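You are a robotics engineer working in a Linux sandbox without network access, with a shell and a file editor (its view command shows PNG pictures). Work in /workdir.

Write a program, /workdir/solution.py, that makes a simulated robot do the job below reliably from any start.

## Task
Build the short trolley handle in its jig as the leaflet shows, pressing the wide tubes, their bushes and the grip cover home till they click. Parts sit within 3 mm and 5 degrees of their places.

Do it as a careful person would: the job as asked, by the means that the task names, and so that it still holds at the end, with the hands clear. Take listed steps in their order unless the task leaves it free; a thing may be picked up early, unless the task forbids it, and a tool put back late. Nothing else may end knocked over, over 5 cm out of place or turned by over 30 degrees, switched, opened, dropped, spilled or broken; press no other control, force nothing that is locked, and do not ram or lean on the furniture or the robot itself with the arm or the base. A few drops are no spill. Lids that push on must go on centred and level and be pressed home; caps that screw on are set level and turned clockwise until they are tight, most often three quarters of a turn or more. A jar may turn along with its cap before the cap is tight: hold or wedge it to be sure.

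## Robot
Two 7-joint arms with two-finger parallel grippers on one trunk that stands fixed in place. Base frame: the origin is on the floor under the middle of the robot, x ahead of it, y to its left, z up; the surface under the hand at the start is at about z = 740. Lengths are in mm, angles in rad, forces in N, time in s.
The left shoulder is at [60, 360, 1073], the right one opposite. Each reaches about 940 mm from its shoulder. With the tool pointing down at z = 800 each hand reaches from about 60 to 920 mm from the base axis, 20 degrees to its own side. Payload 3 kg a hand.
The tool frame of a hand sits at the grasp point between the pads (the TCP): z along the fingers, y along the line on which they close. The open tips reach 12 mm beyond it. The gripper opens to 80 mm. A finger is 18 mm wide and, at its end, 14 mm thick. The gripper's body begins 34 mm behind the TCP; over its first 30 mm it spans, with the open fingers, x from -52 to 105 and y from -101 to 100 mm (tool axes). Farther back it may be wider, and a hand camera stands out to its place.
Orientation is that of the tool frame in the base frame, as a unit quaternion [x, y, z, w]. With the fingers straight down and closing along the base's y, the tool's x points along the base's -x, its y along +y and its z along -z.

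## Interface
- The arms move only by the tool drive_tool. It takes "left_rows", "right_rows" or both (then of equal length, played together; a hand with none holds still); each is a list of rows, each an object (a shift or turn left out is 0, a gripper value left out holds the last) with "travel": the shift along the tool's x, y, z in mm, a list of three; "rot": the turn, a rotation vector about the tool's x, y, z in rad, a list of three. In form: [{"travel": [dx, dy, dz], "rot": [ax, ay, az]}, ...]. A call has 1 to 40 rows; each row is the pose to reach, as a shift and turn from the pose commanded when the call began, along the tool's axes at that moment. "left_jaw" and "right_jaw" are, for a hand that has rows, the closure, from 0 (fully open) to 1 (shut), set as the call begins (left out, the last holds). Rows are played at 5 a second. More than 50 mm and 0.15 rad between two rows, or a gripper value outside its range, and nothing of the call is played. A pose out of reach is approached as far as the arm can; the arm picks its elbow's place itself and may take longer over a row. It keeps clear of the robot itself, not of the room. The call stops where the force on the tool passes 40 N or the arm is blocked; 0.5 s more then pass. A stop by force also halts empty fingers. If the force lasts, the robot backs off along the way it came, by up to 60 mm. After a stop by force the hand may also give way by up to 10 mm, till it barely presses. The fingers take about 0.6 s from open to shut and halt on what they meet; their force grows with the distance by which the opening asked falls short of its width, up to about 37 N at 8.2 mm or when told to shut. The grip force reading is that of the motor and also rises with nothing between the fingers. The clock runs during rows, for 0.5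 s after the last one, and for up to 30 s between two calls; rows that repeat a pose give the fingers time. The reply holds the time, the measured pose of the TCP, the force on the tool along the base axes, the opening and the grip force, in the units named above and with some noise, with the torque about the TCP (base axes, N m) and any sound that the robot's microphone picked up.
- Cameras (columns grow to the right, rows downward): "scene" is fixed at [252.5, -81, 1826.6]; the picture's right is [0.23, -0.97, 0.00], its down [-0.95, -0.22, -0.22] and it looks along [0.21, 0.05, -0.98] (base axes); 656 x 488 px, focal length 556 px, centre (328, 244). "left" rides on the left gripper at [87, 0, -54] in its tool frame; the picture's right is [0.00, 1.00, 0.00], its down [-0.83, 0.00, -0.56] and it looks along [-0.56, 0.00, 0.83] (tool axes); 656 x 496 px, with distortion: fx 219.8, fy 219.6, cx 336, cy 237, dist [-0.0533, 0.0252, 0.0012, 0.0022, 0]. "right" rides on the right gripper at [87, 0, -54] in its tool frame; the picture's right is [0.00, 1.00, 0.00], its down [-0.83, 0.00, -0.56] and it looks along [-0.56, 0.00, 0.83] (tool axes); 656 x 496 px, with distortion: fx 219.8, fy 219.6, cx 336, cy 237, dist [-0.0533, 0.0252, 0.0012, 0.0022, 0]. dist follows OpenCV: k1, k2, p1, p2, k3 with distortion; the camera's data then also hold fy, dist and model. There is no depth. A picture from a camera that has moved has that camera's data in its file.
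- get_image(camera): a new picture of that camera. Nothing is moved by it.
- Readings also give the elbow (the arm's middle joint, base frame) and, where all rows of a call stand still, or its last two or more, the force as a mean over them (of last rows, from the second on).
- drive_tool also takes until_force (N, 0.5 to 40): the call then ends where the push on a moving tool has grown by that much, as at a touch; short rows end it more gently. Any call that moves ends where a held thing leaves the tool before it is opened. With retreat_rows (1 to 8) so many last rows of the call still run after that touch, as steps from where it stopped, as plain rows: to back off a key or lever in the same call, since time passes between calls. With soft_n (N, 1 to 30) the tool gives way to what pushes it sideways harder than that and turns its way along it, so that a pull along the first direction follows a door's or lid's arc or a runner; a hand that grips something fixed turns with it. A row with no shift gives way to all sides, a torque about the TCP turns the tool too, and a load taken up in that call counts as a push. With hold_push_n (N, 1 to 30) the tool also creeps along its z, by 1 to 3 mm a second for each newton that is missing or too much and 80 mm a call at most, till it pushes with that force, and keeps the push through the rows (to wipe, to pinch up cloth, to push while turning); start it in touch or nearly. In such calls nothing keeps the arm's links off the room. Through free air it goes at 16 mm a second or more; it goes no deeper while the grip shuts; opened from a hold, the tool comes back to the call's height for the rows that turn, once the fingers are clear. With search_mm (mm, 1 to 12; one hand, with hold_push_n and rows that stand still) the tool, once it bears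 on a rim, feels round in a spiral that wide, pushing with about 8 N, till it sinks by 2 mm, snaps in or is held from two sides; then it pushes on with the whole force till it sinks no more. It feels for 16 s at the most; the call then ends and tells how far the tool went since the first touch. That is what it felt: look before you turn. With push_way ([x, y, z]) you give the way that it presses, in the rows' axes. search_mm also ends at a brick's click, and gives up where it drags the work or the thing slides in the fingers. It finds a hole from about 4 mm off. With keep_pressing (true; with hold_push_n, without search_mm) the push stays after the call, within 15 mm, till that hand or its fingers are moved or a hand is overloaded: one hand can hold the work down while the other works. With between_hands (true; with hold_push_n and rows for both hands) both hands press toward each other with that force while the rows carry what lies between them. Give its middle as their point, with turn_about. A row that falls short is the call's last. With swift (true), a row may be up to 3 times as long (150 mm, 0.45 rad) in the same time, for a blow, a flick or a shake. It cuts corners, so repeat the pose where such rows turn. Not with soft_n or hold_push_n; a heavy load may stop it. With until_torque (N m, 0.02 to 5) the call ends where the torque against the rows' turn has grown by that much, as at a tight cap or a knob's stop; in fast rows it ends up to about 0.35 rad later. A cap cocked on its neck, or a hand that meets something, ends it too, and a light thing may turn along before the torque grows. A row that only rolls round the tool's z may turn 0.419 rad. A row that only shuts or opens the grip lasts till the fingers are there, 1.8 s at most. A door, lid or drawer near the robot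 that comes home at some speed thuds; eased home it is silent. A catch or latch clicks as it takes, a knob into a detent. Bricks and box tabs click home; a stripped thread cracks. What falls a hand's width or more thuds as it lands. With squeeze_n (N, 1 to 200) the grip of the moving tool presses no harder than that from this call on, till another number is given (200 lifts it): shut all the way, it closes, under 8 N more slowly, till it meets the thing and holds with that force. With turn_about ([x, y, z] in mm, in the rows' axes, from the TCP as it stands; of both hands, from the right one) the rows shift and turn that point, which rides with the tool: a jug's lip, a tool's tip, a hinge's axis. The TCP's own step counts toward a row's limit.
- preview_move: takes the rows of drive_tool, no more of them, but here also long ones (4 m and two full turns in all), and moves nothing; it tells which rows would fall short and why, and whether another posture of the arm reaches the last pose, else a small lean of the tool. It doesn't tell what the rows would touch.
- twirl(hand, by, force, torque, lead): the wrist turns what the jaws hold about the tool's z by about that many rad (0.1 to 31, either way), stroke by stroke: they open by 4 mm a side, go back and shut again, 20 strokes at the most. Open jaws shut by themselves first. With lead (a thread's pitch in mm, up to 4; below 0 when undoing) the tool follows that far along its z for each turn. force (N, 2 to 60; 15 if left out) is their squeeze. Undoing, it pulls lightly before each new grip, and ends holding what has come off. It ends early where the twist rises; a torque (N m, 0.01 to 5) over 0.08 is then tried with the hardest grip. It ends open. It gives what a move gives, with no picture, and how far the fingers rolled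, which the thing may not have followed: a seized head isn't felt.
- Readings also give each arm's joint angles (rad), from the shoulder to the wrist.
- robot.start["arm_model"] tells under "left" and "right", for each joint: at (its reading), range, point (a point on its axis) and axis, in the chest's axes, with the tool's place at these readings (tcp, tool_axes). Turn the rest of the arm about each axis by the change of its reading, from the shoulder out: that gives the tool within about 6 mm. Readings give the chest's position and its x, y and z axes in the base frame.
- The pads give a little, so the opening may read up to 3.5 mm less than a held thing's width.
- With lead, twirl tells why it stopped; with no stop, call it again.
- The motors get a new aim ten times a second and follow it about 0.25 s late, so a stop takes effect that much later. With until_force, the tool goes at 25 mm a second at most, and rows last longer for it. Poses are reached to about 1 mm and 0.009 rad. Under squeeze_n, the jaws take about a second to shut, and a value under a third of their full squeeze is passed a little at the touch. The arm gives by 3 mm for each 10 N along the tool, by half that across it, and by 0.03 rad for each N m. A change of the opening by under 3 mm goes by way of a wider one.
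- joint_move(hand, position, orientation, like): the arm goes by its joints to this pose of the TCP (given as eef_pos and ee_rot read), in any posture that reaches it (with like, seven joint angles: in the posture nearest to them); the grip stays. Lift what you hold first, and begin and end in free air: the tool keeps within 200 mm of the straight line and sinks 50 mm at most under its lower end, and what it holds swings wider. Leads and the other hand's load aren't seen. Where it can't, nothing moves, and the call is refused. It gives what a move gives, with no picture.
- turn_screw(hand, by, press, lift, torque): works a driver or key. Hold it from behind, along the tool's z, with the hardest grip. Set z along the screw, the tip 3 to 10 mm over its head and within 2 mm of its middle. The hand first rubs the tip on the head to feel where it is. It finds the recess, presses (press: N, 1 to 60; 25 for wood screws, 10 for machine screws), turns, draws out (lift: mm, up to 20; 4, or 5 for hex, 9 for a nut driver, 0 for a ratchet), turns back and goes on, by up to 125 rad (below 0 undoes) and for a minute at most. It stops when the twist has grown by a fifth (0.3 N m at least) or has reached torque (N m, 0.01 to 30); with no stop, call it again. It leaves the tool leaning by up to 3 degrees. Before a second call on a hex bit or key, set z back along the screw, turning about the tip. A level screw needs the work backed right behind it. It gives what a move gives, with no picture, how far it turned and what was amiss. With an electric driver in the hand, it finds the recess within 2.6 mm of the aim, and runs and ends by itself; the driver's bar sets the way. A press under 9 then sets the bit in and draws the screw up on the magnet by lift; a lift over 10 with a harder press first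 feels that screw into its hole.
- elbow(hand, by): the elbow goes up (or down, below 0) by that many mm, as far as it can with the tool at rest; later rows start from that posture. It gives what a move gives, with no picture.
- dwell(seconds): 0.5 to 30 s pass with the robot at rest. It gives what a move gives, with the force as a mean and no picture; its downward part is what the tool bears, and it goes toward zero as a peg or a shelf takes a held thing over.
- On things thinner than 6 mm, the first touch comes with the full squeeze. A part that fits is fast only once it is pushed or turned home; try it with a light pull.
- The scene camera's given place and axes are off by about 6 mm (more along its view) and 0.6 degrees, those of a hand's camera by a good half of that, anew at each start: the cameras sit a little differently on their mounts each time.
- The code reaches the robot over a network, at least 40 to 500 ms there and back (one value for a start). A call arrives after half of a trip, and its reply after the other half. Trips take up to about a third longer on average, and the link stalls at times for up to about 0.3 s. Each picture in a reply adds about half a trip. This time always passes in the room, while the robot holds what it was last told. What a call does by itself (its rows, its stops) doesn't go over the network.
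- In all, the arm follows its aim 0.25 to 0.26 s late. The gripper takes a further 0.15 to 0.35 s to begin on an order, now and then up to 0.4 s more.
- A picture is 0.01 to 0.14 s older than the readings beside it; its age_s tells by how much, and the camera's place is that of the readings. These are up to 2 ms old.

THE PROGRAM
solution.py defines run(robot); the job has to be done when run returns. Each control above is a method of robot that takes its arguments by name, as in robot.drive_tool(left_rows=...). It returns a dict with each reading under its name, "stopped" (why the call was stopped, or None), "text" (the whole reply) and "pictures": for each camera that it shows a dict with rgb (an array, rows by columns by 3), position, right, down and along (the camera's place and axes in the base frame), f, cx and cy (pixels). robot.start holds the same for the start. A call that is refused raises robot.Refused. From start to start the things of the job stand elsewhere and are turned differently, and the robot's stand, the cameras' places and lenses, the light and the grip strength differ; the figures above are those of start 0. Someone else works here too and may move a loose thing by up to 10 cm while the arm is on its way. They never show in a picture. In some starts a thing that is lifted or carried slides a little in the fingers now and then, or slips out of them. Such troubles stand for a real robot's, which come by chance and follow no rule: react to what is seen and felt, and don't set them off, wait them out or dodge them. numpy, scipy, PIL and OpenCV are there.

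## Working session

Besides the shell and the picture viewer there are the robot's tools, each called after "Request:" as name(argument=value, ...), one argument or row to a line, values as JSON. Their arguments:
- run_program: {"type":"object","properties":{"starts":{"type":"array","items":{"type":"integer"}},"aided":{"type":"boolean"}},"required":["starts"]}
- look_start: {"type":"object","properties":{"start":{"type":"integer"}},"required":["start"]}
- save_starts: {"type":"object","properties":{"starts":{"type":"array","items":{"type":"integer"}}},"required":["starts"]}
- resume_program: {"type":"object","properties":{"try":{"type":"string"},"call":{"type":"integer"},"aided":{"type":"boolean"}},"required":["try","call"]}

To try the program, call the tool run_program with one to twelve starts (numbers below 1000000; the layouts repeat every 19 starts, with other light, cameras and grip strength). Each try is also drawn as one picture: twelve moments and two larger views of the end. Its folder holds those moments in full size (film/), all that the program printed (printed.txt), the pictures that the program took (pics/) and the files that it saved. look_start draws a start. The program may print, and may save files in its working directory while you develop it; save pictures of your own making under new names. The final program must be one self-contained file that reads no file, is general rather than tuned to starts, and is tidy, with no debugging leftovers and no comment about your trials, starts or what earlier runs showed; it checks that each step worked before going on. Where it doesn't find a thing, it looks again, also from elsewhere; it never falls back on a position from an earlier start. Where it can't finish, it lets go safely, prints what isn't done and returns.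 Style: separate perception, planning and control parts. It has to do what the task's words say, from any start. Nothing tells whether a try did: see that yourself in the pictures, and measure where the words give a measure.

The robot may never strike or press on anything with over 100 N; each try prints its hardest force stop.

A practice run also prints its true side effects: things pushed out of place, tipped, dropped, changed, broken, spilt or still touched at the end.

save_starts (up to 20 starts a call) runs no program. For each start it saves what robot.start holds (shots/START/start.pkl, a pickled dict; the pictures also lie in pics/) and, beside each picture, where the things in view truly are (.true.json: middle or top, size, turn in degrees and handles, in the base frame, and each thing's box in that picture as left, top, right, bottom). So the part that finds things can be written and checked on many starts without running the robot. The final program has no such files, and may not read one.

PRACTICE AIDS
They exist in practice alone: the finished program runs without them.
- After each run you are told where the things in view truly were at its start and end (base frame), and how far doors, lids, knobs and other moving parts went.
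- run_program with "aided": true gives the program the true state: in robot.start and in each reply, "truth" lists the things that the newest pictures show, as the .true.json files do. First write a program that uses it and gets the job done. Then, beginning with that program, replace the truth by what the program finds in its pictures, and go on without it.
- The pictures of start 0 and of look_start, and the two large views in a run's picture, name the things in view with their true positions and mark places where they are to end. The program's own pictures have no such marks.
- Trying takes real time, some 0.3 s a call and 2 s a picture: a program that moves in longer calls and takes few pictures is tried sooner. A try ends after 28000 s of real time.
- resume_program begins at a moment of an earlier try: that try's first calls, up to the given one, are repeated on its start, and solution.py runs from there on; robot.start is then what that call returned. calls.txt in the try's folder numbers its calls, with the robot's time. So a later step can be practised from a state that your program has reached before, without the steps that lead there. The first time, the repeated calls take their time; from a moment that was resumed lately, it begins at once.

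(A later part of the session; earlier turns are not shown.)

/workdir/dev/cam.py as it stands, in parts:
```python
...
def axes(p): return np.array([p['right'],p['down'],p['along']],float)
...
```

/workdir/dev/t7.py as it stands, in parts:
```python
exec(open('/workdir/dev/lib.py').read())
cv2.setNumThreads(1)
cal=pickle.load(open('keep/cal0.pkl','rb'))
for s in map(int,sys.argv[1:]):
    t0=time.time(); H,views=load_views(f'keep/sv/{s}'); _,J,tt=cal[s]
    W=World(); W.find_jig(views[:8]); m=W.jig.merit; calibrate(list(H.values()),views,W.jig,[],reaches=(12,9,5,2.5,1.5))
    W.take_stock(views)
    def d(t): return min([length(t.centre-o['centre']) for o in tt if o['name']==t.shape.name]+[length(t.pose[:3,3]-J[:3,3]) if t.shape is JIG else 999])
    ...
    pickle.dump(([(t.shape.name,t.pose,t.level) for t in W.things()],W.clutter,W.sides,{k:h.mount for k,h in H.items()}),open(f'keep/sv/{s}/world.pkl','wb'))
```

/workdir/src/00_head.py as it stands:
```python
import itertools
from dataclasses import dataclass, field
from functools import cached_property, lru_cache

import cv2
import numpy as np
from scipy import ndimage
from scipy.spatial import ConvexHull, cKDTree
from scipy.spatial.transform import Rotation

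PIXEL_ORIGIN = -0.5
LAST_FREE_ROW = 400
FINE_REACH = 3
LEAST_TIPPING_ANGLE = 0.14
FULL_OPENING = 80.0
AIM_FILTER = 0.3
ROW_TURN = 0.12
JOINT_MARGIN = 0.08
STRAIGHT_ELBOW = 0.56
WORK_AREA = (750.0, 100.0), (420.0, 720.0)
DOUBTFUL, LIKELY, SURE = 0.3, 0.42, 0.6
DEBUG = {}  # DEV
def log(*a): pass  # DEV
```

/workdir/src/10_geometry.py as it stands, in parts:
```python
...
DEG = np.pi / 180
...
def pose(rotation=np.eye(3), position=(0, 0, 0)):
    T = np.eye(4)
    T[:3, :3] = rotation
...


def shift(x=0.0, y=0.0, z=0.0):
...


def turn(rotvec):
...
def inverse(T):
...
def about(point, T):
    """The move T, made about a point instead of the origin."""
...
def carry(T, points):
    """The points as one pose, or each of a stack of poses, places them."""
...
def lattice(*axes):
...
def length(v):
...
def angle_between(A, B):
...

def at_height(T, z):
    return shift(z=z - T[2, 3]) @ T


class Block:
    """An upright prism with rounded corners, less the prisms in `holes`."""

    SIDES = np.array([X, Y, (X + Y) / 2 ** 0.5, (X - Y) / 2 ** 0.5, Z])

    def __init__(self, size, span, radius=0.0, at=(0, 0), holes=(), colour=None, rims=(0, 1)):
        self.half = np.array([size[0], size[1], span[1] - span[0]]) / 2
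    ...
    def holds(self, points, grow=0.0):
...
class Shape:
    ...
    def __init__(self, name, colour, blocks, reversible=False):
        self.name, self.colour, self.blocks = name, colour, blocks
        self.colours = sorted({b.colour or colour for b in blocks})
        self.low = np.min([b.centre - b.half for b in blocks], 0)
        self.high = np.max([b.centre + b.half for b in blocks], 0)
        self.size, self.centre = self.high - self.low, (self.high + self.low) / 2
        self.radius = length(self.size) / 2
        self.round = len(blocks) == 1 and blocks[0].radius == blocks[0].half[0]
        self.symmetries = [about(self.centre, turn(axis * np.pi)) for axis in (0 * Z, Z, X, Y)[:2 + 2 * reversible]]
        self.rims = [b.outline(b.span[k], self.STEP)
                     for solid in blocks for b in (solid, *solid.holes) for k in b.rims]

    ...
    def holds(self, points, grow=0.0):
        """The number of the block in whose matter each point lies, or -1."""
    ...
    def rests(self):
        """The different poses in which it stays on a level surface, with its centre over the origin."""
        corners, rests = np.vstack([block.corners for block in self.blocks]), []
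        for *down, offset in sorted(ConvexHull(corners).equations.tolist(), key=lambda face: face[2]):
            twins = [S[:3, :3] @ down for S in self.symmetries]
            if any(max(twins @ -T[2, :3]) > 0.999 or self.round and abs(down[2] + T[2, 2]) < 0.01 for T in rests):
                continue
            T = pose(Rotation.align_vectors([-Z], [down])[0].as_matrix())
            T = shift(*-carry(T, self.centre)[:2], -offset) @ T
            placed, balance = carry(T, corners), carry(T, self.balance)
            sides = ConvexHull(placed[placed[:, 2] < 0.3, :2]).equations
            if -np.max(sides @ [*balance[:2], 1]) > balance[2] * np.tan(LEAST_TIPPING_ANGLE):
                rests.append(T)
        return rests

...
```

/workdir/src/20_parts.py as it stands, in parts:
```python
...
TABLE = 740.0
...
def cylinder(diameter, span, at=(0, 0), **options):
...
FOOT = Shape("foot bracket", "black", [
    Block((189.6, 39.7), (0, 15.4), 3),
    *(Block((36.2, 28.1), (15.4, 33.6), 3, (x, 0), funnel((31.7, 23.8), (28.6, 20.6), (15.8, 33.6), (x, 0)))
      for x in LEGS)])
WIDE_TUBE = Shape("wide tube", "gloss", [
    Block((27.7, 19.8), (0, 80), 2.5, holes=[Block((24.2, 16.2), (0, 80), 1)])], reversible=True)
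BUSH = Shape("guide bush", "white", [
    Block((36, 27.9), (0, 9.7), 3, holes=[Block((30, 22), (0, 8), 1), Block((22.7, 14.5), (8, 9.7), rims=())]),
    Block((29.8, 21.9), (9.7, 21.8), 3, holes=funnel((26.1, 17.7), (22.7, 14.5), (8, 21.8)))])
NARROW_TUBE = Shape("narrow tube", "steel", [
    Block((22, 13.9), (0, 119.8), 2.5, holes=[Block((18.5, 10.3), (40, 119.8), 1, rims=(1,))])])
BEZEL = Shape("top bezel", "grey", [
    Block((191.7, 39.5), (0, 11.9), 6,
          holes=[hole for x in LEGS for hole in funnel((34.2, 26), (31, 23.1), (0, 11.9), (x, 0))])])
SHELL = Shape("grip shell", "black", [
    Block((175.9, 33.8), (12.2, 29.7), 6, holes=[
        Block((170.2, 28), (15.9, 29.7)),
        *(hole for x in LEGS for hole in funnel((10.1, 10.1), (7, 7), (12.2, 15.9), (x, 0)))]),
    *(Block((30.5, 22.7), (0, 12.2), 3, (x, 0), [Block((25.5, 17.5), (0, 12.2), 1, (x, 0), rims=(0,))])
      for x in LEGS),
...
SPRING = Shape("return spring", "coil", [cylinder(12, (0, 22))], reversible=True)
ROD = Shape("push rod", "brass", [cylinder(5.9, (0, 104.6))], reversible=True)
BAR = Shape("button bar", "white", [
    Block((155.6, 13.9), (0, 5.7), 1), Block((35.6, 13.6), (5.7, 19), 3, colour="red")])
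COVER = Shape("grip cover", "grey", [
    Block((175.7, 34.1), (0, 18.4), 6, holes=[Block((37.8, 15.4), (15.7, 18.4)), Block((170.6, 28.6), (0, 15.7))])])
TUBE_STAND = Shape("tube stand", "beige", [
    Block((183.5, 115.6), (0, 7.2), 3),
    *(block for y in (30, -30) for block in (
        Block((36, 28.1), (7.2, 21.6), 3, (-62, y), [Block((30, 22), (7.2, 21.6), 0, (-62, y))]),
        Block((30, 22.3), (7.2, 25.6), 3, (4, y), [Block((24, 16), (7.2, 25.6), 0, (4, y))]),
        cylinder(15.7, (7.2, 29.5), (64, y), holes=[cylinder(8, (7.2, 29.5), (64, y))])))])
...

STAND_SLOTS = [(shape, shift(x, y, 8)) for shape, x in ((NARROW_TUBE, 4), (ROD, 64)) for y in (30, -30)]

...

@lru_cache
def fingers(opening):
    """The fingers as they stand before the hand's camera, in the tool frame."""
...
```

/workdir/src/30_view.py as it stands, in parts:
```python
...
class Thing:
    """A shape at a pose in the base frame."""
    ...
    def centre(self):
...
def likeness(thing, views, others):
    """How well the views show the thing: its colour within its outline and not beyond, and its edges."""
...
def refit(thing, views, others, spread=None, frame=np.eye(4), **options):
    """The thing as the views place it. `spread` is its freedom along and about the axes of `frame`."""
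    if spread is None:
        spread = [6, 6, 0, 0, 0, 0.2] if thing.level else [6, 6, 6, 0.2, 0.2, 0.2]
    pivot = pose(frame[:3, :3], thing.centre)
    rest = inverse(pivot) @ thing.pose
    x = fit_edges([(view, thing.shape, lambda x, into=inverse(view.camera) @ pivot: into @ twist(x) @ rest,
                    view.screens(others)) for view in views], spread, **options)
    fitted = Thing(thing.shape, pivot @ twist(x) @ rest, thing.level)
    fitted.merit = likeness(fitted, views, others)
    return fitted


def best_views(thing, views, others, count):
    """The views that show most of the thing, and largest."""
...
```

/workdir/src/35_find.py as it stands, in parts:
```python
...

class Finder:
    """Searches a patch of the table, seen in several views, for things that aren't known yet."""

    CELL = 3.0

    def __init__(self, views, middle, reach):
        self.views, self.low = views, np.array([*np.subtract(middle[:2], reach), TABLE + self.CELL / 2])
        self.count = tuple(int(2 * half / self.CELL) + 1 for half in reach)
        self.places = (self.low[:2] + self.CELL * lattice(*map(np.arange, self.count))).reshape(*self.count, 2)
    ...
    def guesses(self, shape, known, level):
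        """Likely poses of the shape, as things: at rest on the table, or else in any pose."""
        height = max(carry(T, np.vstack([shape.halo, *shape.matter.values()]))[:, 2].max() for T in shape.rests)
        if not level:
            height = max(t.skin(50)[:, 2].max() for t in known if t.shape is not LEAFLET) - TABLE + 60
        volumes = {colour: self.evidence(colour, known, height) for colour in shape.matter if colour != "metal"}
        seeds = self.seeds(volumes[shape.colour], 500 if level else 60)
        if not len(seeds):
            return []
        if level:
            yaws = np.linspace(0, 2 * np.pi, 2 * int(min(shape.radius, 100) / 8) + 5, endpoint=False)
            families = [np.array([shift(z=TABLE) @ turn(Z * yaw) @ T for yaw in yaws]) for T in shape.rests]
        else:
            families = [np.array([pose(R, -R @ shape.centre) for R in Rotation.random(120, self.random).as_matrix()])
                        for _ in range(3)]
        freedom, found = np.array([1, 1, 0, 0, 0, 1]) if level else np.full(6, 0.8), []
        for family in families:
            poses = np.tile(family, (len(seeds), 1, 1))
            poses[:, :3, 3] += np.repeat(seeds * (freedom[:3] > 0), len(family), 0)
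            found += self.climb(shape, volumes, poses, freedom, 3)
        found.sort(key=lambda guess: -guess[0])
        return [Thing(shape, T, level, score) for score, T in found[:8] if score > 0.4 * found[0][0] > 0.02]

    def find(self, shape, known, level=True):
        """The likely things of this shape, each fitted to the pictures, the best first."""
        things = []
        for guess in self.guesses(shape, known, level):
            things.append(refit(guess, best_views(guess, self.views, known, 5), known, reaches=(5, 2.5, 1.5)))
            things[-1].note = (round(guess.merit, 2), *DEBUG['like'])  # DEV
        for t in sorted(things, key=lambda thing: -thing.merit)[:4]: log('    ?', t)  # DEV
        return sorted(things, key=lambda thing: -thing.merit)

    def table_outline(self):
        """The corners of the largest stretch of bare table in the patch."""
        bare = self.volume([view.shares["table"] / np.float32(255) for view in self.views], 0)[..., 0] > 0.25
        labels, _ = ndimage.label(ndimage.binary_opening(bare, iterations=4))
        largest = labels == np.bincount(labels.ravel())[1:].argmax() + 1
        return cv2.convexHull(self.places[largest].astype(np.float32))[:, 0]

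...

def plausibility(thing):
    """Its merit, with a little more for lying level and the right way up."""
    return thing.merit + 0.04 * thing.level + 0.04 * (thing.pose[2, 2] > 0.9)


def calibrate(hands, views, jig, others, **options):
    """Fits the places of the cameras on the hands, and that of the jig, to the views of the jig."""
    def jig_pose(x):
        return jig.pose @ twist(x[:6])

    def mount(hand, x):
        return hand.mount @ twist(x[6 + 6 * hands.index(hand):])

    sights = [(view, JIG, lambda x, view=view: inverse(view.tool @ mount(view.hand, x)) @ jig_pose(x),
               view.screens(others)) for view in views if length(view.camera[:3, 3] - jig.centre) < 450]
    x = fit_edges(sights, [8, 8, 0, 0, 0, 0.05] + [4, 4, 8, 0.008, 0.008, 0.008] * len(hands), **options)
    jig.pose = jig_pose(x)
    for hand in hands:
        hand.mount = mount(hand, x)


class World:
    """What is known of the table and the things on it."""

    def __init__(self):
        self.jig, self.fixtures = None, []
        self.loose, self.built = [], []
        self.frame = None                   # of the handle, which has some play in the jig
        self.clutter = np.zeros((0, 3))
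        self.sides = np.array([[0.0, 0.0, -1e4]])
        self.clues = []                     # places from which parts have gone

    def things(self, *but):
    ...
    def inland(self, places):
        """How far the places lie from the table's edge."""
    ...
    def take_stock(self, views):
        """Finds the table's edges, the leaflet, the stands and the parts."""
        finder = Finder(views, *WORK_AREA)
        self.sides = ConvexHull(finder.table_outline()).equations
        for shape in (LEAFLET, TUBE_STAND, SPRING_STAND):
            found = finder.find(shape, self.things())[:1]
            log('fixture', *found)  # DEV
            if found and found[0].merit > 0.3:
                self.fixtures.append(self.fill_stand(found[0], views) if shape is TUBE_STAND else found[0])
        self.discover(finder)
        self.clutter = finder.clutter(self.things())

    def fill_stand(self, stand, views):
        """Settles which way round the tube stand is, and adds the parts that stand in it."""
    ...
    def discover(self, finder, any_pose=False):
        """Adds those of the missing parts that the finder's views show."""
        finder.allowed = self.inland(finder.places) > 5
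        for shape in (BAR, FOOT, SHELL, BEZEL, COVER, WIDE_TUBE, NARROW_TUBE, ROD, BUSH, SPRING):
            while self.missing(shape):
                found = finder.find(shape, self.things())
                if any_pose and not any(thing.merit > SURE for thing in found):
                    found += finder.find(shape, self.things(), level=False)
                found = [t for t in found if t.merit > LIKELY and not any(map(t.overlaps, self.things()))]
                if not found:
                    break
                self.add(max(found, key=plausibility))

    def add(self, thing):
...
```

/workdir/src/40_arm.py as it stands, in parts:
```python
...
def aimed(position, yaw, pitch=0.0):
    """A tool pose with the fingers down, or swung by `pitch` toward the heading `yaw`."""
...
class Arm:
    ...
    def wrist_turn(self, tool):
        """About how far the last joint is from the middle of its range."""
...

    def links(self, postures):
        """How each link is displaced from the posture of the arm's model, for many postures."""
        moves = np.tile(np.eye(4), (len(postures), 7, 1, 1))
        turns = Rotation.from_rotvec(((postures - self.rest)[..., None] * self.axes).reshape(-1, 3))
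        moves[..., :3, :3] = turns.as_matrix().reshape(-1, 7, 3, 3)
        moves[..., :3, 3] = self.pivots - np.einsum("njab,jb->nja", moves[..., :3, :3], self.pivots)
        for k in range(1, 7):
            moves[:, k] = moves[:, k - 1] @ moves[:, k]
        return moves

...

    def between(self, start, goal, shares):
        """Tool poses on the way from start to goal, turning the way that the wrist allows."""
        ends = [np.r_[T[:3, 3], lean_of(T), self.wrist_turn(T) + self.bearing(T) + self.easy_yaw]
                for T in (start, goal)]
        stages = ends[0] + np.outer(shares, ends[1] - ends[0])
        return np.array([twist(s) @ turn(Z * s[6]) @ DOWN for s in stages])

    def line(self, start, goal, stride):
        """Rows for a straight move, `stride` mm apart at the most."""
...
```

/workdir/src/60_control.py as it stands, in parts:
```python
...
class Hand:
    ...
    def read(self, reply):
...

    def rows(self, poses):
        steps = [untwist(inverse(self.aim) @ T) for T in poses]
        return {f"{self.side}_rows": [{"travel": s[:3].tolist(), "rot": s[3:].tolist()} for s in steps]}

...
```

View /workdir/pics/m.png

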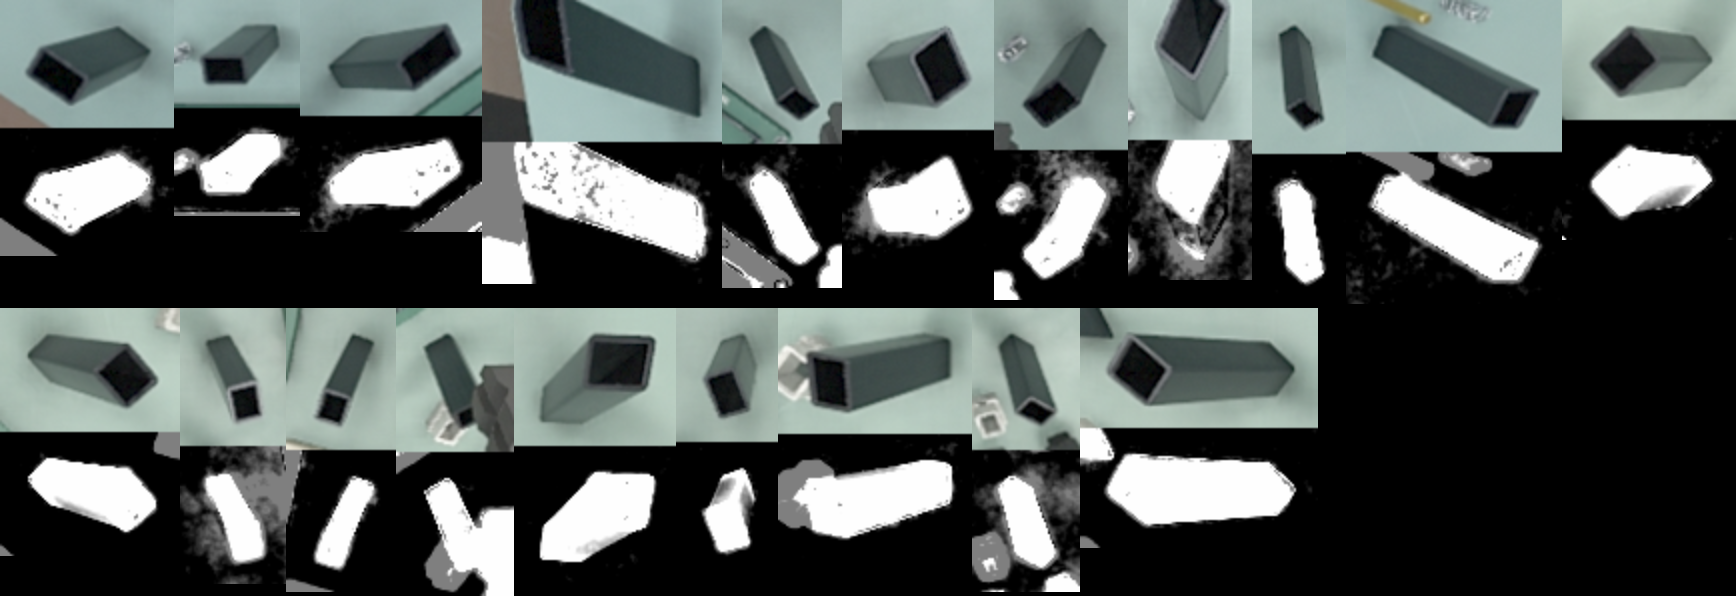

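```bash
cd /workdir && python - <<'E'
s=open('/workdir/src/35_find.py').read()
a=s.index("    def find(self");b=s.index("    def table_outline")
s=s[:a]+'''    def find(self, shape, known, level=True):
        """The likeliest thing of this shape, fitted to the pictures; one without merit if there is none."""
        found = [refit(guess, best_views(guess, self.views, known, 4), known, reaches=(5, 2.5))
                 for guess in self.guesses(shape, known, level)]
        best = max(found, key=plausibility, default=Thing(shape, np.eye(4)))
        if found and shape in PARTS:
            best = polish(best, best_views(best, self.views, known, 5), known)
        log('    ?', best, 'of', *sorted(found, key=plausibility)[::-1][:2])  # DEV
        return best

'''+s[b:]
s=s.replace('''def plausibility(thing):
    """Its merit, with a little more for lying level and the right way up."""
    return thing.merit + 0.04 * thing.level + 0.04 * (thing.pose[2, 2] > 0.9)


''','')
s=s.replace('''class Finder:''','''def plausibility(thing):
    """Its merit, with a little more for lying level and the right way up."""
    return thing.merit + 0.04 * thing.level + 0.04 * (thing.pose[2, 2] > 0.9)


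def variants(thing):
    """The thing, and the thing turned in each way in which it would fill about the same space."""
    shape, found = thing.shape, [thing]
    if thing.level:
        lengthwise = np.eye(3)[shape.size.argmax()]
        heading = [np.arctan2(*(T[:3, :3] @ lengthwise)[1::-1]) for T in (thing.pose, *shape.rests)]
        poses = [shift(*thing.centre[:2], TABLE) @ turn(Z * (heading[0] - own + yaw)) @ rest
                 for rest, own in zip(shape.rests, heading[1:]) for yaw in np.arange(0, 360, 30) * DEG]
    else:
        turns = [*map(pose, Rotation.create_group("O").as_matrix()),
                 *(turn(axis * angle) for axis in (X, Y, Z) for angle in np.arange(30, 360, 30) * DEG)]
        poses = [thing.pose @ about(shape.centre, T) for T in turns]
    for T in poses:
        stray = np.abs(carry(inverse(thing.pose) @ T, shape.corners) - shape.centre) - shape.size / 2
        if stray.max() < 14 and all(shape.turn_between(T, other.pose) > 15 * DEG for other in found):
            found.append(Thing(shape, T, thing.level))
    return found


def polish(thing, views, others):
    """The best fit among the thing's variants."""
    rough = sorted((refit(guess, views[:3], others, reaches=(4, 2.5)) for guess in variants(thing)), key=plausibility)
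    return max((refit(guess, views, others, reaches=(2.5, 2, 1.5)) for guess in rough[-3:]), key=plausibility)


class Finder:''')
s=s.replace('''            found = finder.find(shape, self.things())[:1]
            log('fixture', *found)  # DEV
            if found and found[0].merit > 0.3:
                self.fixtures.append(self.fill_stand(found[0], views) if shape is TUBE_STAND else found[0])
''','''            found = finder.find(shape, self.things())
            if found.merit > DOUBTFUL:
                self.fixtures.append(self.fill_stand(found, views) if shape is TUBE_STAND else found)
''')
s=s.replace('''        for shape in (BAR, FOOT, SHELL, BEZEL, COVER, WIDE_TUBE, NARROW_TUBE, ROD, BUSH, SPRING):
''','''        for shape in PARTS:
''')
s=s.replace('''                if any_pose and not any(thing.merit > SURE for thing in found):
                    found += finder.find(shape, self.things(), level=False)
                found = [t for t in found if t.merit > LIKELY and not any(map(t.overlaps, self.things()))]
                if not found:
                    break
                self.add(max(found, key=plausibility))
''','''                if any_pose and found.merit < SURE:
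                    found = max(found, finder.find(shape, self.things(), level=False), key=plausibility)
                if found.merit < LIKELY or any(map(found.overlaps, self.things())):
                    break
                self.add(found)
''')
s=s.replace("for score, T in found[:8] if","for score, T in found[:6] if")
open('/workdir/src/35_find.py','w').write(s)
s=open('/workdir/src/30_view.py').read()
s=s.replace("    fitted.merit = likeness(fitted, views, others)\n","    fitted.merit = likeness(fitted, views, others)\n    fitted.note = DEBUG['like']  # DEV\n")
open('/workdir/src/30_view.py','w').write(s)
s=open('/workdir/src/20_parts.py').read()
s=s.replace("STAND_SLOTS =","PARTS = BAR, FOOT, SHELL, BEZEL, COVER, WIDE_TUBE, NARROW_TUBE, ROD, BUSH, SPRING   # the plainest to see first\nSTAND_SLOTS =")
open('/workdir/src/20_parts.py','w').write(s)
s=open('/workdir/src/10_geometry.py').read()
s=s.replace('''    @lru_cache
    def skin(self, step):''','''    def turn_between(self, A, B):
        """The angle by which two poses of the shape differ, as far as that can be seen."""
        if self.round:
            return np.arccos(min(abs(A[:3, 2] @ B[:3, 2]), 1))
        return min(angle_between(A @ S, B) for S in self.symmetries)

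    @lru_cache
    def skin(self, step):''')
open('/workdir/src/10_geometry.py','w').write(s)
E
sed -i 's/DOUBTFUL, LIKELY, SURE = 0.3, 0.42, 0.6/DOUBTFUL, LIKELY, SURE = 0.3, 0.47, 0.7/' src/00_head.py
python dev/t7.py 0 1 2 3 4 5 6 7 8 9 > /tmp/a.txt 2>&1 & python dev/t7.py 10 11 12 13 14 15 16 17 18 > /tmp/b.txt 2>&1; wait; cat /tmp/a.txt /tmp/b.txt
```

```text
Traceback (most recent call last):
  File "/workdir/dev/t7.py", line 7, in <module>
    W.take_stock(views)
    ~~~~~~~~~~~~^^^^^^^
  File "/workdir/src/35_find.py", line 226, in take_stock
    self.discover(finder)
    ~~~~~~~~~~~~~^^^^^^^^
  File "/workdir/src/35_find.py", line 248, in discover
    found = finder.find(shape, self.things())
  File "/workdir/src/35_find.py", line 155, in find
    best = polish(best, best_views(best, self.views, known, 5), known)
  File "/workdir/src/35_find.py", line 40, in polish
    rough = sorted((refit(guess, views[:3], others, reaches=(4, 2.5)) for guess in variants(thing)), key=plausibility)
                                                                                   ~~~~~~~~^^^^^^^
  File "/workdir/src/35_find.py", line 32, in variants
    stray = np.abs(carry(inverse(thing.pose) @ T, shape.corners) - shape.centre) - shape.size / 2
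                                                  ^^^^^^^^^^^^^
AttributeError: 'Shape' object has no attribute 'corners'
Traceback (most recent call last):
  File "/workdir/dev/t7.py", line 7, in <module>
    W.take_stock(views)
    ~~~~~~~~~~~~^^^^^^^
  File "/workdir/src/35_find.py", line 226, in take_stock
    self.discover(finder)
    ~~~~~~~~~~~~~^^^^^^^^
  File "/workdir/src/35_find.py", line 248, in discover
    found = finder.find(shape, self.things())
  File "/workdir/src/35_find.py", line 155, in find
    best = polish(best, best_views(best, self.views, known, 5), known)
  File "/workdir/src/35_find.py", line 40, in polish
    rough = sorted((refit(guess, views[:3], others, reaches=(4, 2.5)) for guess in variants(thing)), key=plausibility)
                                                                                   ~~~~~~~~^^^^^^^
  File "/workdir/src/35_find.py", line 32, in variants
    stray = np.abs(carry(inverse(thing.pose) @ T, shape.corners) - shape.centre) - shape.size / 2
                                                  ^^^^^^^^^^^^^
AttributeError: 'Shape' object has no attribute 'corners'
```

```bash
cd /workdir && python - <<'E'
s=open('/workdir/src/10_geometry.py').read()
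s=s.replace('''        self.low = np.min([b.centre - b.half for b in blocks], 0)
        self.high = np.max([b.centre + b.half for b in blocks], 0)
''','''        self.corners = np.vstack([block.corners for block in blocks])
        self.low, self.high = self.corners.min(0), self.corners.max(0)
''')
s=s.replace('''        corners, rests = np.vstack([block.corners for block in self.blocks]), []
        for *down, offset in sorted(ConvexHull(corners)''','''        rests = []
        for *down, offset in sorted(ConvexHull(self.corners)''').replace("placed, balance = carry(T, corners)","placed, balance = carry(T, self.corners)")
s=s.replace('''def at_height(T, z):
    return shift(z=z - T[2, 3]) @ T
''','''def at_height(T, z):
    return shift(z=z - T[2, 3]) @ T


def stack(rotations, positions):
    """Many poses from as many rotations and positions."""
    poses = np.tile(np.eye(4), (len(positions), 1, 1))
    poses[:, :3, :3], poses[:, :3, 3] = rotations, positions
    return poses
''')
open('/workdir/src/10_geometry.py','w').write(s)
s=open('/workdir/src/40_arm.py').read()
s=s.replace('''    def between(self''','''    def underside(self, postures):
        """Points on the lower side of the wrist and the forearm, for many postures."""
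        links = self.links(postures)
        elbow, wrist, flange = (carry(links[:, k], self.pivots[k:k + 1]) for k in (3, 5, 6))
        across = 60 * (links[:, None, 5, :3, :3] @ self.axes[5])
        balls = [flange, wrist, wrist + across, wrist - across, *(wrist + (elbow - wrist) * s for s in (0.2, 0.4, 0.6))]
        ways = np.array([-Z, X - Z, -X - Z, Y - Z, -Y - Z])
        return np.hstack([ball + WRIST_RADIUS * ways / length(ways)[:, None] for ball in balls])

    def between(self''')
open('/workdir/src/40_arm.py','w').write(s)
E
sed -i 's/^STRAIGHT_ELBOW = 0.56/STRAIGHT_ELBOW = 0.56\nWRIST_RADIUS = 58.0/' src/00_head.py
cat > src/50_plan.py <<'E'


# ======================================================================
# Planning: room, ways, viewpoints and grasps
# ======================================================================

def hand_hull():
    """Points on the shut hand: x, y, z, the way it moves on opening, its side margin's number, its margin below."""
    groups = [([Block((18, 14), (-5.5, 12), at=(0, 7 * side))], 4, side, 0, 1) for side in BOTH]
    groups += [([Block((22, 17), (-34, -5), at=(0, 18.5 * side))], 6, side, 1, 2) for side in BOTH]
    groups += [([Block((40, 206), (-115, -34), 10), Block((25, 34), (-88, -45), at=(-40, 0))], 10, 0, 3, 4),
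               ([Block((50, 190), (-160, -115), 20), cylinder(90, (-160, -108))], 14, 0, 3, 5),
               ([Block((34, 28), (-86, -48), at=(95, 0)), Block((60, 16), (-104, -68), at=(52, 0))], 14, 0, 5, 10)]
    return np.array([[*point, *rest] for blocks, step, *rest in groups for b in blocks for point in b.skin(step)])


HULL = hand_hull()
PADS = HULL[(HULL[:, 4] == 0) & (HULL[:, 2] > 11.9)]


class Terrain:
    """The height of everything on the table, spread sideways by each of a few margins."""

    CELL, LOW, SIZE = 2.0, np.array([150.0, -800.0]), np.array([540, 860])
    MARGINS = (0, 2, 4, 6, 8, 12, 16, 20, 24, 30)
    TIGHTNESS = (3.0, 1.5, 0.5, 0.2)

    def __init__(self, world, *but, floor=TABLE):
        points = np.vstack([world.clutter, *(thing.skin(1.8) for thing in world.things(*but))])
        tops = [np.full(self.SIZE, floor, np.float32)]
        np.maximum.at(tops[0], self.cells(points), points[:, 2].astype(np.float32))
        for more in np.diff(self.MARGINS):
            width = 2 * int(more / self.CELL) + 1
            tops.append(cv2.dilate(tops[-1], cv2.getStructuringElement(cv2.MORPH_ELLIPSE, (width, width))))
        self.tops = np.array(tops)

    def cells(self, points):
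        cells = np.clip((points[..., :2] - self.LOW) / self.CELL, 0, self.SIZE - 1).astype(int)
        return cells[..., 0], cells[..., 1]

    def depth(self, points, margin):
        """How far the deepest of the points lies under the tops, for each set of points."""
        return (self.tops[(np.minimum(margin, len(self.tops) - 1), *self.cells(points))] - points[..., 2]).max(-1)

    @staticmethod
    def hull_at(tools, openings, hull):
        spread = np.multiply.outer(np.broadcast_to(openings, len(tools)) / 2, hull[:, 3])
        return carry(tools, hull[:, :3]) + spread[..., None] * tools[:, None, :3, 1] - hull[:, 5:] * Z

    def hand_depth(self, tools, openings, margin=0, hull=HULL):
        return self.depth(self.hull_at(tools, openings, hull), hull[:, 4].astype(int) + margin)

    def tightness(self, tools, openings):
        """A cost for how near the hand comes to anything; infinite where it touches."""
        points = self.hull_at(tools, openings, HULL)
        touches = [self.depth(points, HULL[:, 4].astype(int) + k) > 0 for k in range(len(self.TIGHTNESS) + 1)]
        return np.select(touches, (np.inf, *self.TIGHTNESS))


def lift_needed(hand, terrain, tools):
    """By how much each pose must rise for hand, arm and load to travel well clear of everything."""
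    depths = [terrain.hand_depth(tools, hand.opening, 5),
              terrain.depth(hand.arm.underside(hand.arm.postures(tools)[0]), 9),
              *(terrain.depth(carry(tools @ inverse(hand.grasp), held.shape.skin(8)), 5) for held in hand.held())]
    return np.max(depths, 0) + HEADROOM


def clear_over(hand, terrain, tool):
    return shift(z=max(lift_needed(hand, terrain, tool[None])[0], 0)) @ tool


def route(hand, terrain, goal):
    """The corners of a clear way that ends at the goal, or as near above it as is clear."""
    start, goal = clear_over(hand, terrain, hand.aim), clear_over(hand, terrain, goal)
    way = hand.arm.between(start, goal, np.linspace(0, 1, 3 * len(hand.arm.line(start, goal, 40))))
    lifts = lift_needed(hand, terrain, way)
    height = np.max(way[:, 2, 3] + lifts, where=lifts > 1, initial=0)
    corners = [hand.aim, at_height(start, max(height, start[2, 3])), at_height(goal, max(height, goal[2, 3])), goal]
    return [b for a, b in zip(corners, corners[1:]) if np.abs(a - b).max() > 1e-6] or [goal]


def strain(hand, terrain, tools, openings, lift=0.0):
    """A cost for each pose of this hand; infinite where it touches, or can't reach it or rise from it."""
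    arm, costs = hand.arm, np.full(len(tools), np.inf)
    near = np.flatnonzero(arm.within_reach(tools))
    costs[near] = terrain.tightness(tools[near], np.broadcast_to(openings, len(tools))[near])
    for rise in {0.0, lift}:
        free = np.flatnonzero(np.isfinite(costs))
        if len(free):
            postures, reached = arm.postures(shift(z=rise) @ tools[free])
            spare = np.minimum(postures - arm.limits[0], arm.limits[1] - postures).min(1)
            spare = np.minimum(spare, postures[:, 3] - STRAIGHT_ELBOW + 0.1)
            reached &= terrain.depth(arm.underside(postures), 8) < -5
            costs[free] += np.where(reached, 2 * np.maximum(0.4 - spare, 0), np.inf)
    return costs + awkwardness(arm, tools)


def awkwardness(arm, tools):
    lean = np.arccos(np.clip(-tools[:, 2, 2], -1, 1))
    across = np.maximum(-arm.outward * tools[:, 1, 3], 0)
    return 1.5 * lean ** 2 + 0.05 * arm.wrist_turn(tools) ** 2 + (across / 300) ** 2


def outlooks(hand, terrain, target, distance, count, taken=()):
    """Clear tool poses from which the camera sees the target, as unlike each other as may be."""
    tools, ranges = [], []
    for yaw, pitch, aside, more in lattice(np.arange(0, 360, 30) * DEG, np.array([-15, 0, 18]) * DEG,
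                                           (-0.5, 0, 0.5), (0, 50, 120)):
        tool = aimed((0, 0, 0), yaw, pitch)
        ray = np.array([aside, -0.3, 1])
        tools.append(shift(*target - carry(tool @ hand.mount, ray / length(ray) * (distance + more))) @ tool)
        ranges.append(more)
    tools, ranges = np.array(tools), np.array(ranges)
    costs = strain(hand, terrain, tools, hand.opening) + ranges / 50
    usable = np.isfinite(costs) & (terrain.hand_depth(tools, hand.opening, 5) < -HEADROOM) & (tools[:, 0, 3] > 330)
    tools, costs = tools[usable], costs[usable]

    def aspect(poses):
        sight = (poses @ hand.mount)[:, :3, 3] - target
        return np.c_[sight / length(sight)[:, None], 0.4 * poses[:, :2, 1]]

    chosen = []
    for _ in range(min(count, len(tools))):
        others = np.array([*taken, *chosen] or [hand.tool])
        unlike = length(aspect(tools)[:, None] - aspect(others)).min(1)
        worth = np.minimum(unlike, 0.75) if len(taken) + len(chosen) else -unlike
        chosen.append(tools[np.argmax(worth - 0.25 * costs)])
    chosen.sort(key=hand.arm.wrist_turn)
    turns = [abs(hand.arm.wrist_turn(tool) - hand.arm.wrist_turn(hand.tool)) for tool in chosen]
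    return chosen[::-1] if chosen and turns[-1] < turns[0] else chosen


PITCHES = np.array([0, 12, -12, 24, -24, 35, -35, 45, -45]) * DEG
PAD = lattice(np.linspace(-8, 8, 9), [0], np.linspace(-4.5, 11, 8))
PAD_BORDER = lattice(np.linspace(-11, 11, 7), [0], np.linspace(-7.5, 13, 7))


@dataclass
class Grasps:
    """Tool poses in a part's frame, with the part's width between the pads and a cost for each."""

    poses: np.ndarray
    widths: np.ndarray
    costs: np.ndarray


def pinch(shape, poses, axis):
    """Centres poses that close along an axis of the shape. Gives them, the widths, and where the pads bear."""
    border, rest = carry(poses, PAD_BORDER), np.arange(3) != axis
    met = np.array([np.all(np.abs(border - b.centre)[..., rest] <= b.half[rest], -1).any(1) for b in shape.blocks]).T
    faces = [side * np.max(np.where(met, [side * b.centre[axis] + b.half[axis] for b in shape.blocks], -99), 1)
             for side in BOTH]
    poses[:, axis, 3] = np.mean(faces, 0)
    pad, bearing = carry(poses, PAD), []
    for side, face in zip(BOTH, faces):
        pad[..., axis] = (face - 0.3 * side)[:, None]
        bearing.append(shape.holds(pad.reshape(-1, 3)).reshape(pad.shape[:2]) >= 0)
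    return poses, faces[0] - faces[1], bearing[0] & bearing[1]


def grasps_of(thing):
    """The ways of taking the thing from above between flat or round sides."""
    shape, found = thing.shape, []
    upright = shape.round and abs(thing.pose[2, 2]) > 0.9
    spins = np.arange(0, 180, 22.5) * DEG if upright else [shape.round * np.arctan2(*thing.pose[2, 1::-1])]
    for spin, axis in itertools.product(spins, [1] if shape.round else range(3)):
        part = thing.pose @ turn(Z * spin)
        if abs(part[2, axis]) > 0.6 or shape.size[axis] > FULL_OPENING - 20:
            continue
        steps = np.clip(shape.size / 20, 1.5, 9)
        counts = np.where((np.arange(3) == axis) | (np.arange(3) == 0) & upright, 0, (shape.size / 2 + 8) // steps)
        spots = carry(part, shape.centre + steps * lattice(*(np.arange(-n, n + 1) for n in counts)))
        closing = part[:3, axis]
        down = (closing[2] * closing - Z) / length(closing[:2])
        turns = np.array([np.transpose([np.cross(side * closing, down), side * closing, down]) @ turn(Y * pitch)[:3, :3]
                          for side in BOTH for pitch in PITCHES])
        turns = np.repeat(turns, len(spots), 0)
        tools = stack(turns, np.resize(spots, (len(turns), 3)) - turns @ PAD.mean(0))
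        sunk = TABLE + TIP_GAP - Terrain.hull_at(tools, shape.size[axis] + SLACKS[-1], PADS)[..., 2].min(1)
        tools[:, :3, 3] += np.maximum(sunk, 0)[:, None] * down / down[2]
        poses, widths, bearing = pinch(shape, inverse(part) @ tools[sunk < 2.5], axis)
        found.append((turn(Z * spin) @ poses, widths, bearing))
    if not found:
        return Grasps(np.zeros((0, 4, 4)), np.zeros(0), np.zeros(0))
    poses, widths, bearing = map(np.concatenate, zip(*found))
    area = bearing.sum(1)
    off_middle = np.abs(bearing @ PAD[:, 0]) / np.maximum(area, 1)
    overhang = length((poses[:, :3, 3] - shape.balance) * [1, 1, 0.15])
    costs = 3 * (1 - area / max(area.max(initial=0), 1)) + off_middle / 3 + overhang / 15
    firm = area > 0.3 * area.max(initial=0)
    return Grasps(poses[firm], widths[firm], costs[firm])


@dataclass
class Plan:
    """A part's way from where it lies to where it is let go."""

    hand: object
    thing: Thing
    grasp: np.ndarray       # the tool's pose in the part's frame
    width: float
    opening: float
    goal: np.ndarray        # the part's pose when it is let go
    cost: float


class Planner:
    """Chooses a hand, a grasp and a goal for one part. Given `holder`, that hand has it already."""

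    def __init__(self, world, hands, thing, holder=None):
        self.world, self.thing, self.holder = world, thing, holder
        self.hands = [holder] if holder else hands
        self.after = Terrain(world, thing)
        self.before = self.after if holder else Terrain(world)
        self.grasps = (Grasps(holder.grasp[None], np.array([holder.opening]), np.zeros(1)) if holder
                       else grasps_of(thing))
        self.picks = thing.pose @ self.grasps.poses
        self.usable = np.flatnonzero(
            bool(holder) | (self.before.hand_depth(self.picks, self.grasps.widths + SLACKS[-1], 0, PADS) < 0))
        self.takings = {hand: np.full((len(self.picks), len(SLACKS)), np.nan) for hand in self.hands}

    def taking(self, hand, grasps):
        """The cost of taking the part with each of these grasps and each slack of the fingers."""
        costs = self.takings[hand]
        new = np.unique(grasps[np.isnan(costs[grasps, 0])])
        for k, slack in enumerate(SLACKS if len(new) else ()):
            costs[new, k] = 0 if self.holder else k * 0.3 + strain(
                hand, self.before, self.picks[new], self.grasps.widths[new] + slack, 130)
        return costs[grasps]

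    def choose(self, grasps, goals, costs):
        """The cheapest plan among pairs of a grasp's number and a goal, or None."""
        ends, openings = goals @ self.grasps.poses[grasps], self.grasps.widths[grasps] + SLACKS[-1]
        options = np.flatnonzero(ends[:, 2, 2] < -np.cos(MOST_LEAN))
        options = np.concatenate([some[self.after.hand_depth(ends[some], openings[some], 0, PADS) < 0]
                                  for some in np.array_split(options, len(options) // 5000 + 1)])
        best = None
        for hand in self.hands:
            near = options[hand.arm.within_reach(ends[options]) & hand.arm.within_reach(self.picks[grasps[options]])]
            if not len(near):
                continue
            own = self.grasps.costs[grasps] + costs
            least = own[near] + awkwardness(hand.arm, ends[near])
            least += 0 if self.holder else awkwardness(hand.arm, self.picks[grasps[near]])
            order = np.argsort(least)
            for batch in np.array_split(order, len(order) // 200 + 1)[:60]:
                if best and least[batch[0]] > best.cost - 0.3:
                    break
                some = near[batch]
                some = some[np.isfinite(self.taking(hand, grasps[some]).min(1))]
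                if not len(some):
                    continue
                taking = self.taking(hand, grasps[some])
                total = own[some] + taking.min(1) + strain(hand, self.after, ends[some], openings[some], self.lift)
                k, option = total.argmin(), some[total.argmin()]
                if total[k] < (best.cost if best else np.inf):
                    width = self.grasps.widths[grasps[option]]
                    best = Plan(hand, self.thing, self.grasps.poses[grasps[option]], width,
                                width + SLACKS[taking[k].argmin()], goals[option], total[k])
        return best

    def to_seat(self, step):
        """A plan that takes the part straight to its seat."""
        shape, seat = self.thing.shape, self.world.frame @ step.seat
        spins = np.array([0, 30, -30, 90] if shape.round else [0]) * DEG
        ways = [(rise, spin, S) for rise in np.unique(np.linspace(0, step.drop, 5))
                for spin in spins for S in shape.symmetries]
        goals = np.array([shift(z=rise) @ seat @ turn(Z * spin) @ S for rise, spin, S in ways])
        costs = np.array([rise / (step.drop + 1) + 0.5 * abs(spin) for rise, spin, _ in ways])
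        grasps, chosen = lattice(self.usable, np.arange(len(ways))).T
        goals = goals[chosen]
        if shape.round:
            closing = self.grasps.poses[grasps, :3, 1]
            back = Rotation.from_rotvec(np.outer(np.arctan2(closing[:, 0], closing[:, 1]), Z)).as_matrix()
            goals = goals @ stack(back, 0 * closing)
        self.lift = step.entry + 2 * HEADROOM
        return self.choose(grasps, goals, costs[chosen])

    def free_spots(self):
        """Places on the table with much room round them, easy to reach and not far from the part."""
        free = ndimage.distance_transform_edt(self.after.tops[2, ::4, ::4] < TABLE + 1) * 4 * Terrain.CELL
        low = ndimage.distance_transform_edt(self.after.tops[2, ::4, ::4] < TABLE + 50) * 4 * Terrain.CELL
        places = Terrain.LOW + 4 * Terrain.CELL * lattice(*map(np.arange, free.shape))
        room = np.minimum(free.ravel(), self.world.inland(places) - 30)
        reach = np.min([np.abs(length(places - hand.arm.shoulder[:2]) - 560) for hand in self.hands], 0)
        worth = (np.minimum(room, self.thing.shape.radius + 50) + 0.3 * np.minimum(low.ravel(), 150)
                 - np.maximum(reach - 110, 0) - 0.08 * length(places - self.thing.centre[:2]))
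        spots = []
        for _ in range(4):
            spots.append(places[worth.argmax()])
            worth[length(places - spots[-1]) < 90] = -np.inf
        return spots

    def to_table(self, rests, tilt):
        """A plan that sets the part down on a free place, within `tilt` of one of these rests."""
        shape = self.thing.shape
        pitches = np.array([aimed((0, 0, 0), 0, pitch) for pitch in np.union1d(PITCHES, np.arange(-50, 51, 5) * DEG)])
        grasps, chosen = lattice(self.usable, np.arange(len(pitches))).T
        parts = pitches[chosen] @ np.linalg.inv(self.grasps.poses)[grasps]
        if shape.round:
            off = np.min([np.abs(np.arcsin(np.minimum(np.abs(parts[:, 2, 2]), 1)) - np.arcsin(round(T[2, 2])))
                          for T in rests], 0)
        else:
            ups = np.array([(T @ S)[2, :3] for T in rests for S in shape.symmetries])
            off = np.arccos(np.clip((parts[:, 2, :3] @ ups.T).max(1), -1, 1))
        grasps, parts, off = grasps[off < tilt], parts[off < tilt], off[off < tilt]
        parts[:, :2, 3] -= carry(parts, [shape.centre])[:, 0, :2]
        parts[:, 2, 3] += TABLE - carry(parts, shape.corners)[..., 2].min(1)
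        order = np.argsort(self.grasps.costs[grasps] + 20 * off)
        lowest = Terrain.hull_at(parts @ self.grasps.poses[grasps], self.grasps.widths[grasps], CORNERS)[..., 2].min(1)
        order = order[lowest[order] > TABLE][:1500]
        takings = np.min([self.taking(hand, grasps[order]).min(1) for hand in self.hands], 0)
        total = takings + self.grasps.costs[grasps[order]] + 20 * off[order]
        order = order[np.argsort(total)[:min(np.isfinite(total).sum(), 40)]]
        if not len(order):
            return None
        places = [(rank, shift(*spot) @ turn(Z * yaw)) for rank, spot in enumerate(self.free_spots())
                  for yaw in np.arange(0, 360, 30) * DEG]
        goals = np.concatenate([place @ parts[order] for _, place in places])
        costs = np.concatenate([20 * off[order] + 0.3 * rank for rank, _ in places])
        clear = self.after.depth(carry(goals, shape.skin(12)), 6) < 0.5
        self.lift = 80
        return self.choose(np.tile(grasps[order], len(places))[clear], goals[clear], costs[clear])
E
python - <<'E'
s=open('/workdir/src/50_plan.py').read()
s=s.replace('''PADS = HULL[(HULL[:, 4] == 0) & (HULL[:, 2] > 11.9)]
''','''PADS = HULL[(HULL[:, 4] == 0) & (HULL[:, 2] > 11.9)]
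CORNERS = HULL[ConvexHull(HULL[:, :3]).vertices]
''')
open('/workdir/src/50_plan.py','w').write(s)
s=open('/workdir/src/40_arm.py').read()
s=s.replace('''    def links(self''','''    def within_reach(self, tools):
        """A quick test that lets through all poses that can be reached, and a few more."""
        return length(tools[:, :3, 3] - 207 * tools[:, :3, 2] - self.shoulder) < 815

    def links(self''')
open('/workdir/src/40_arm.py','w').write(s)
s=open('/workdir/src/60_control.py').read()
s=s.replace('''    def rows(self, poses):''','''    def held(self):
        """The part in the fingers, if any, as a list."""
        return [Thing(self.load, self.tool @ inverse(self.grasp), False)] if self.load else []

    def rows(self, poses):''')
open('/workdir/src/60_control.py','w').write(s)
E
python dev/t7.py 0 1 2 3 4 5 6 7 8 9 > /tmp/a.txt 2>&1 & python dev/t7.py 10 11 12 13 14 15 16 17 18 > /tmp/b.txt 2>&1; wait; cat /tmp/a.txt /tmp/b.txt
```

```text
0 25s jigji:0.4/50  4073
1 22s pusro:3.0/74 widtu:0.8/79^  3463
2 24s jigji:0.5/47  4593
3 22s   3511
4 20s widtu:0.9/83^  4501
5 18s jigji:0.2/49 grish:2.2/49  2980
6 19s jigji:0.3/50 sprst:3.7/59 butba:3.1/60  3126
7 19s jigji:0.1/48 widtu:0.3/89^  1033
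8 19s  MISSING 4231
9 19s jigji:0.7/51  2863
10 23s   3623
11 22s jigji:0.6/50 nartu:3.0/56 pusro:2.6/61 widtu:3.3/59 retsp:1.7/53  3564
12 23s jigji:0.2/49  2558
13 22s nartu:2.7/64 pusro:2.7/75 widtu:0.3/55  4409
14 20s widtu:5.2/67^  4005
15 19s   2989
16 19s   217
17 20s jigji:0.5/53 retsp:2.5/66  3472
18 19s jigji:0.4/56 nartu:2.5/69 nartu:2.9/71 pusro:2.7/87 pusro:2.6/76  3541
```

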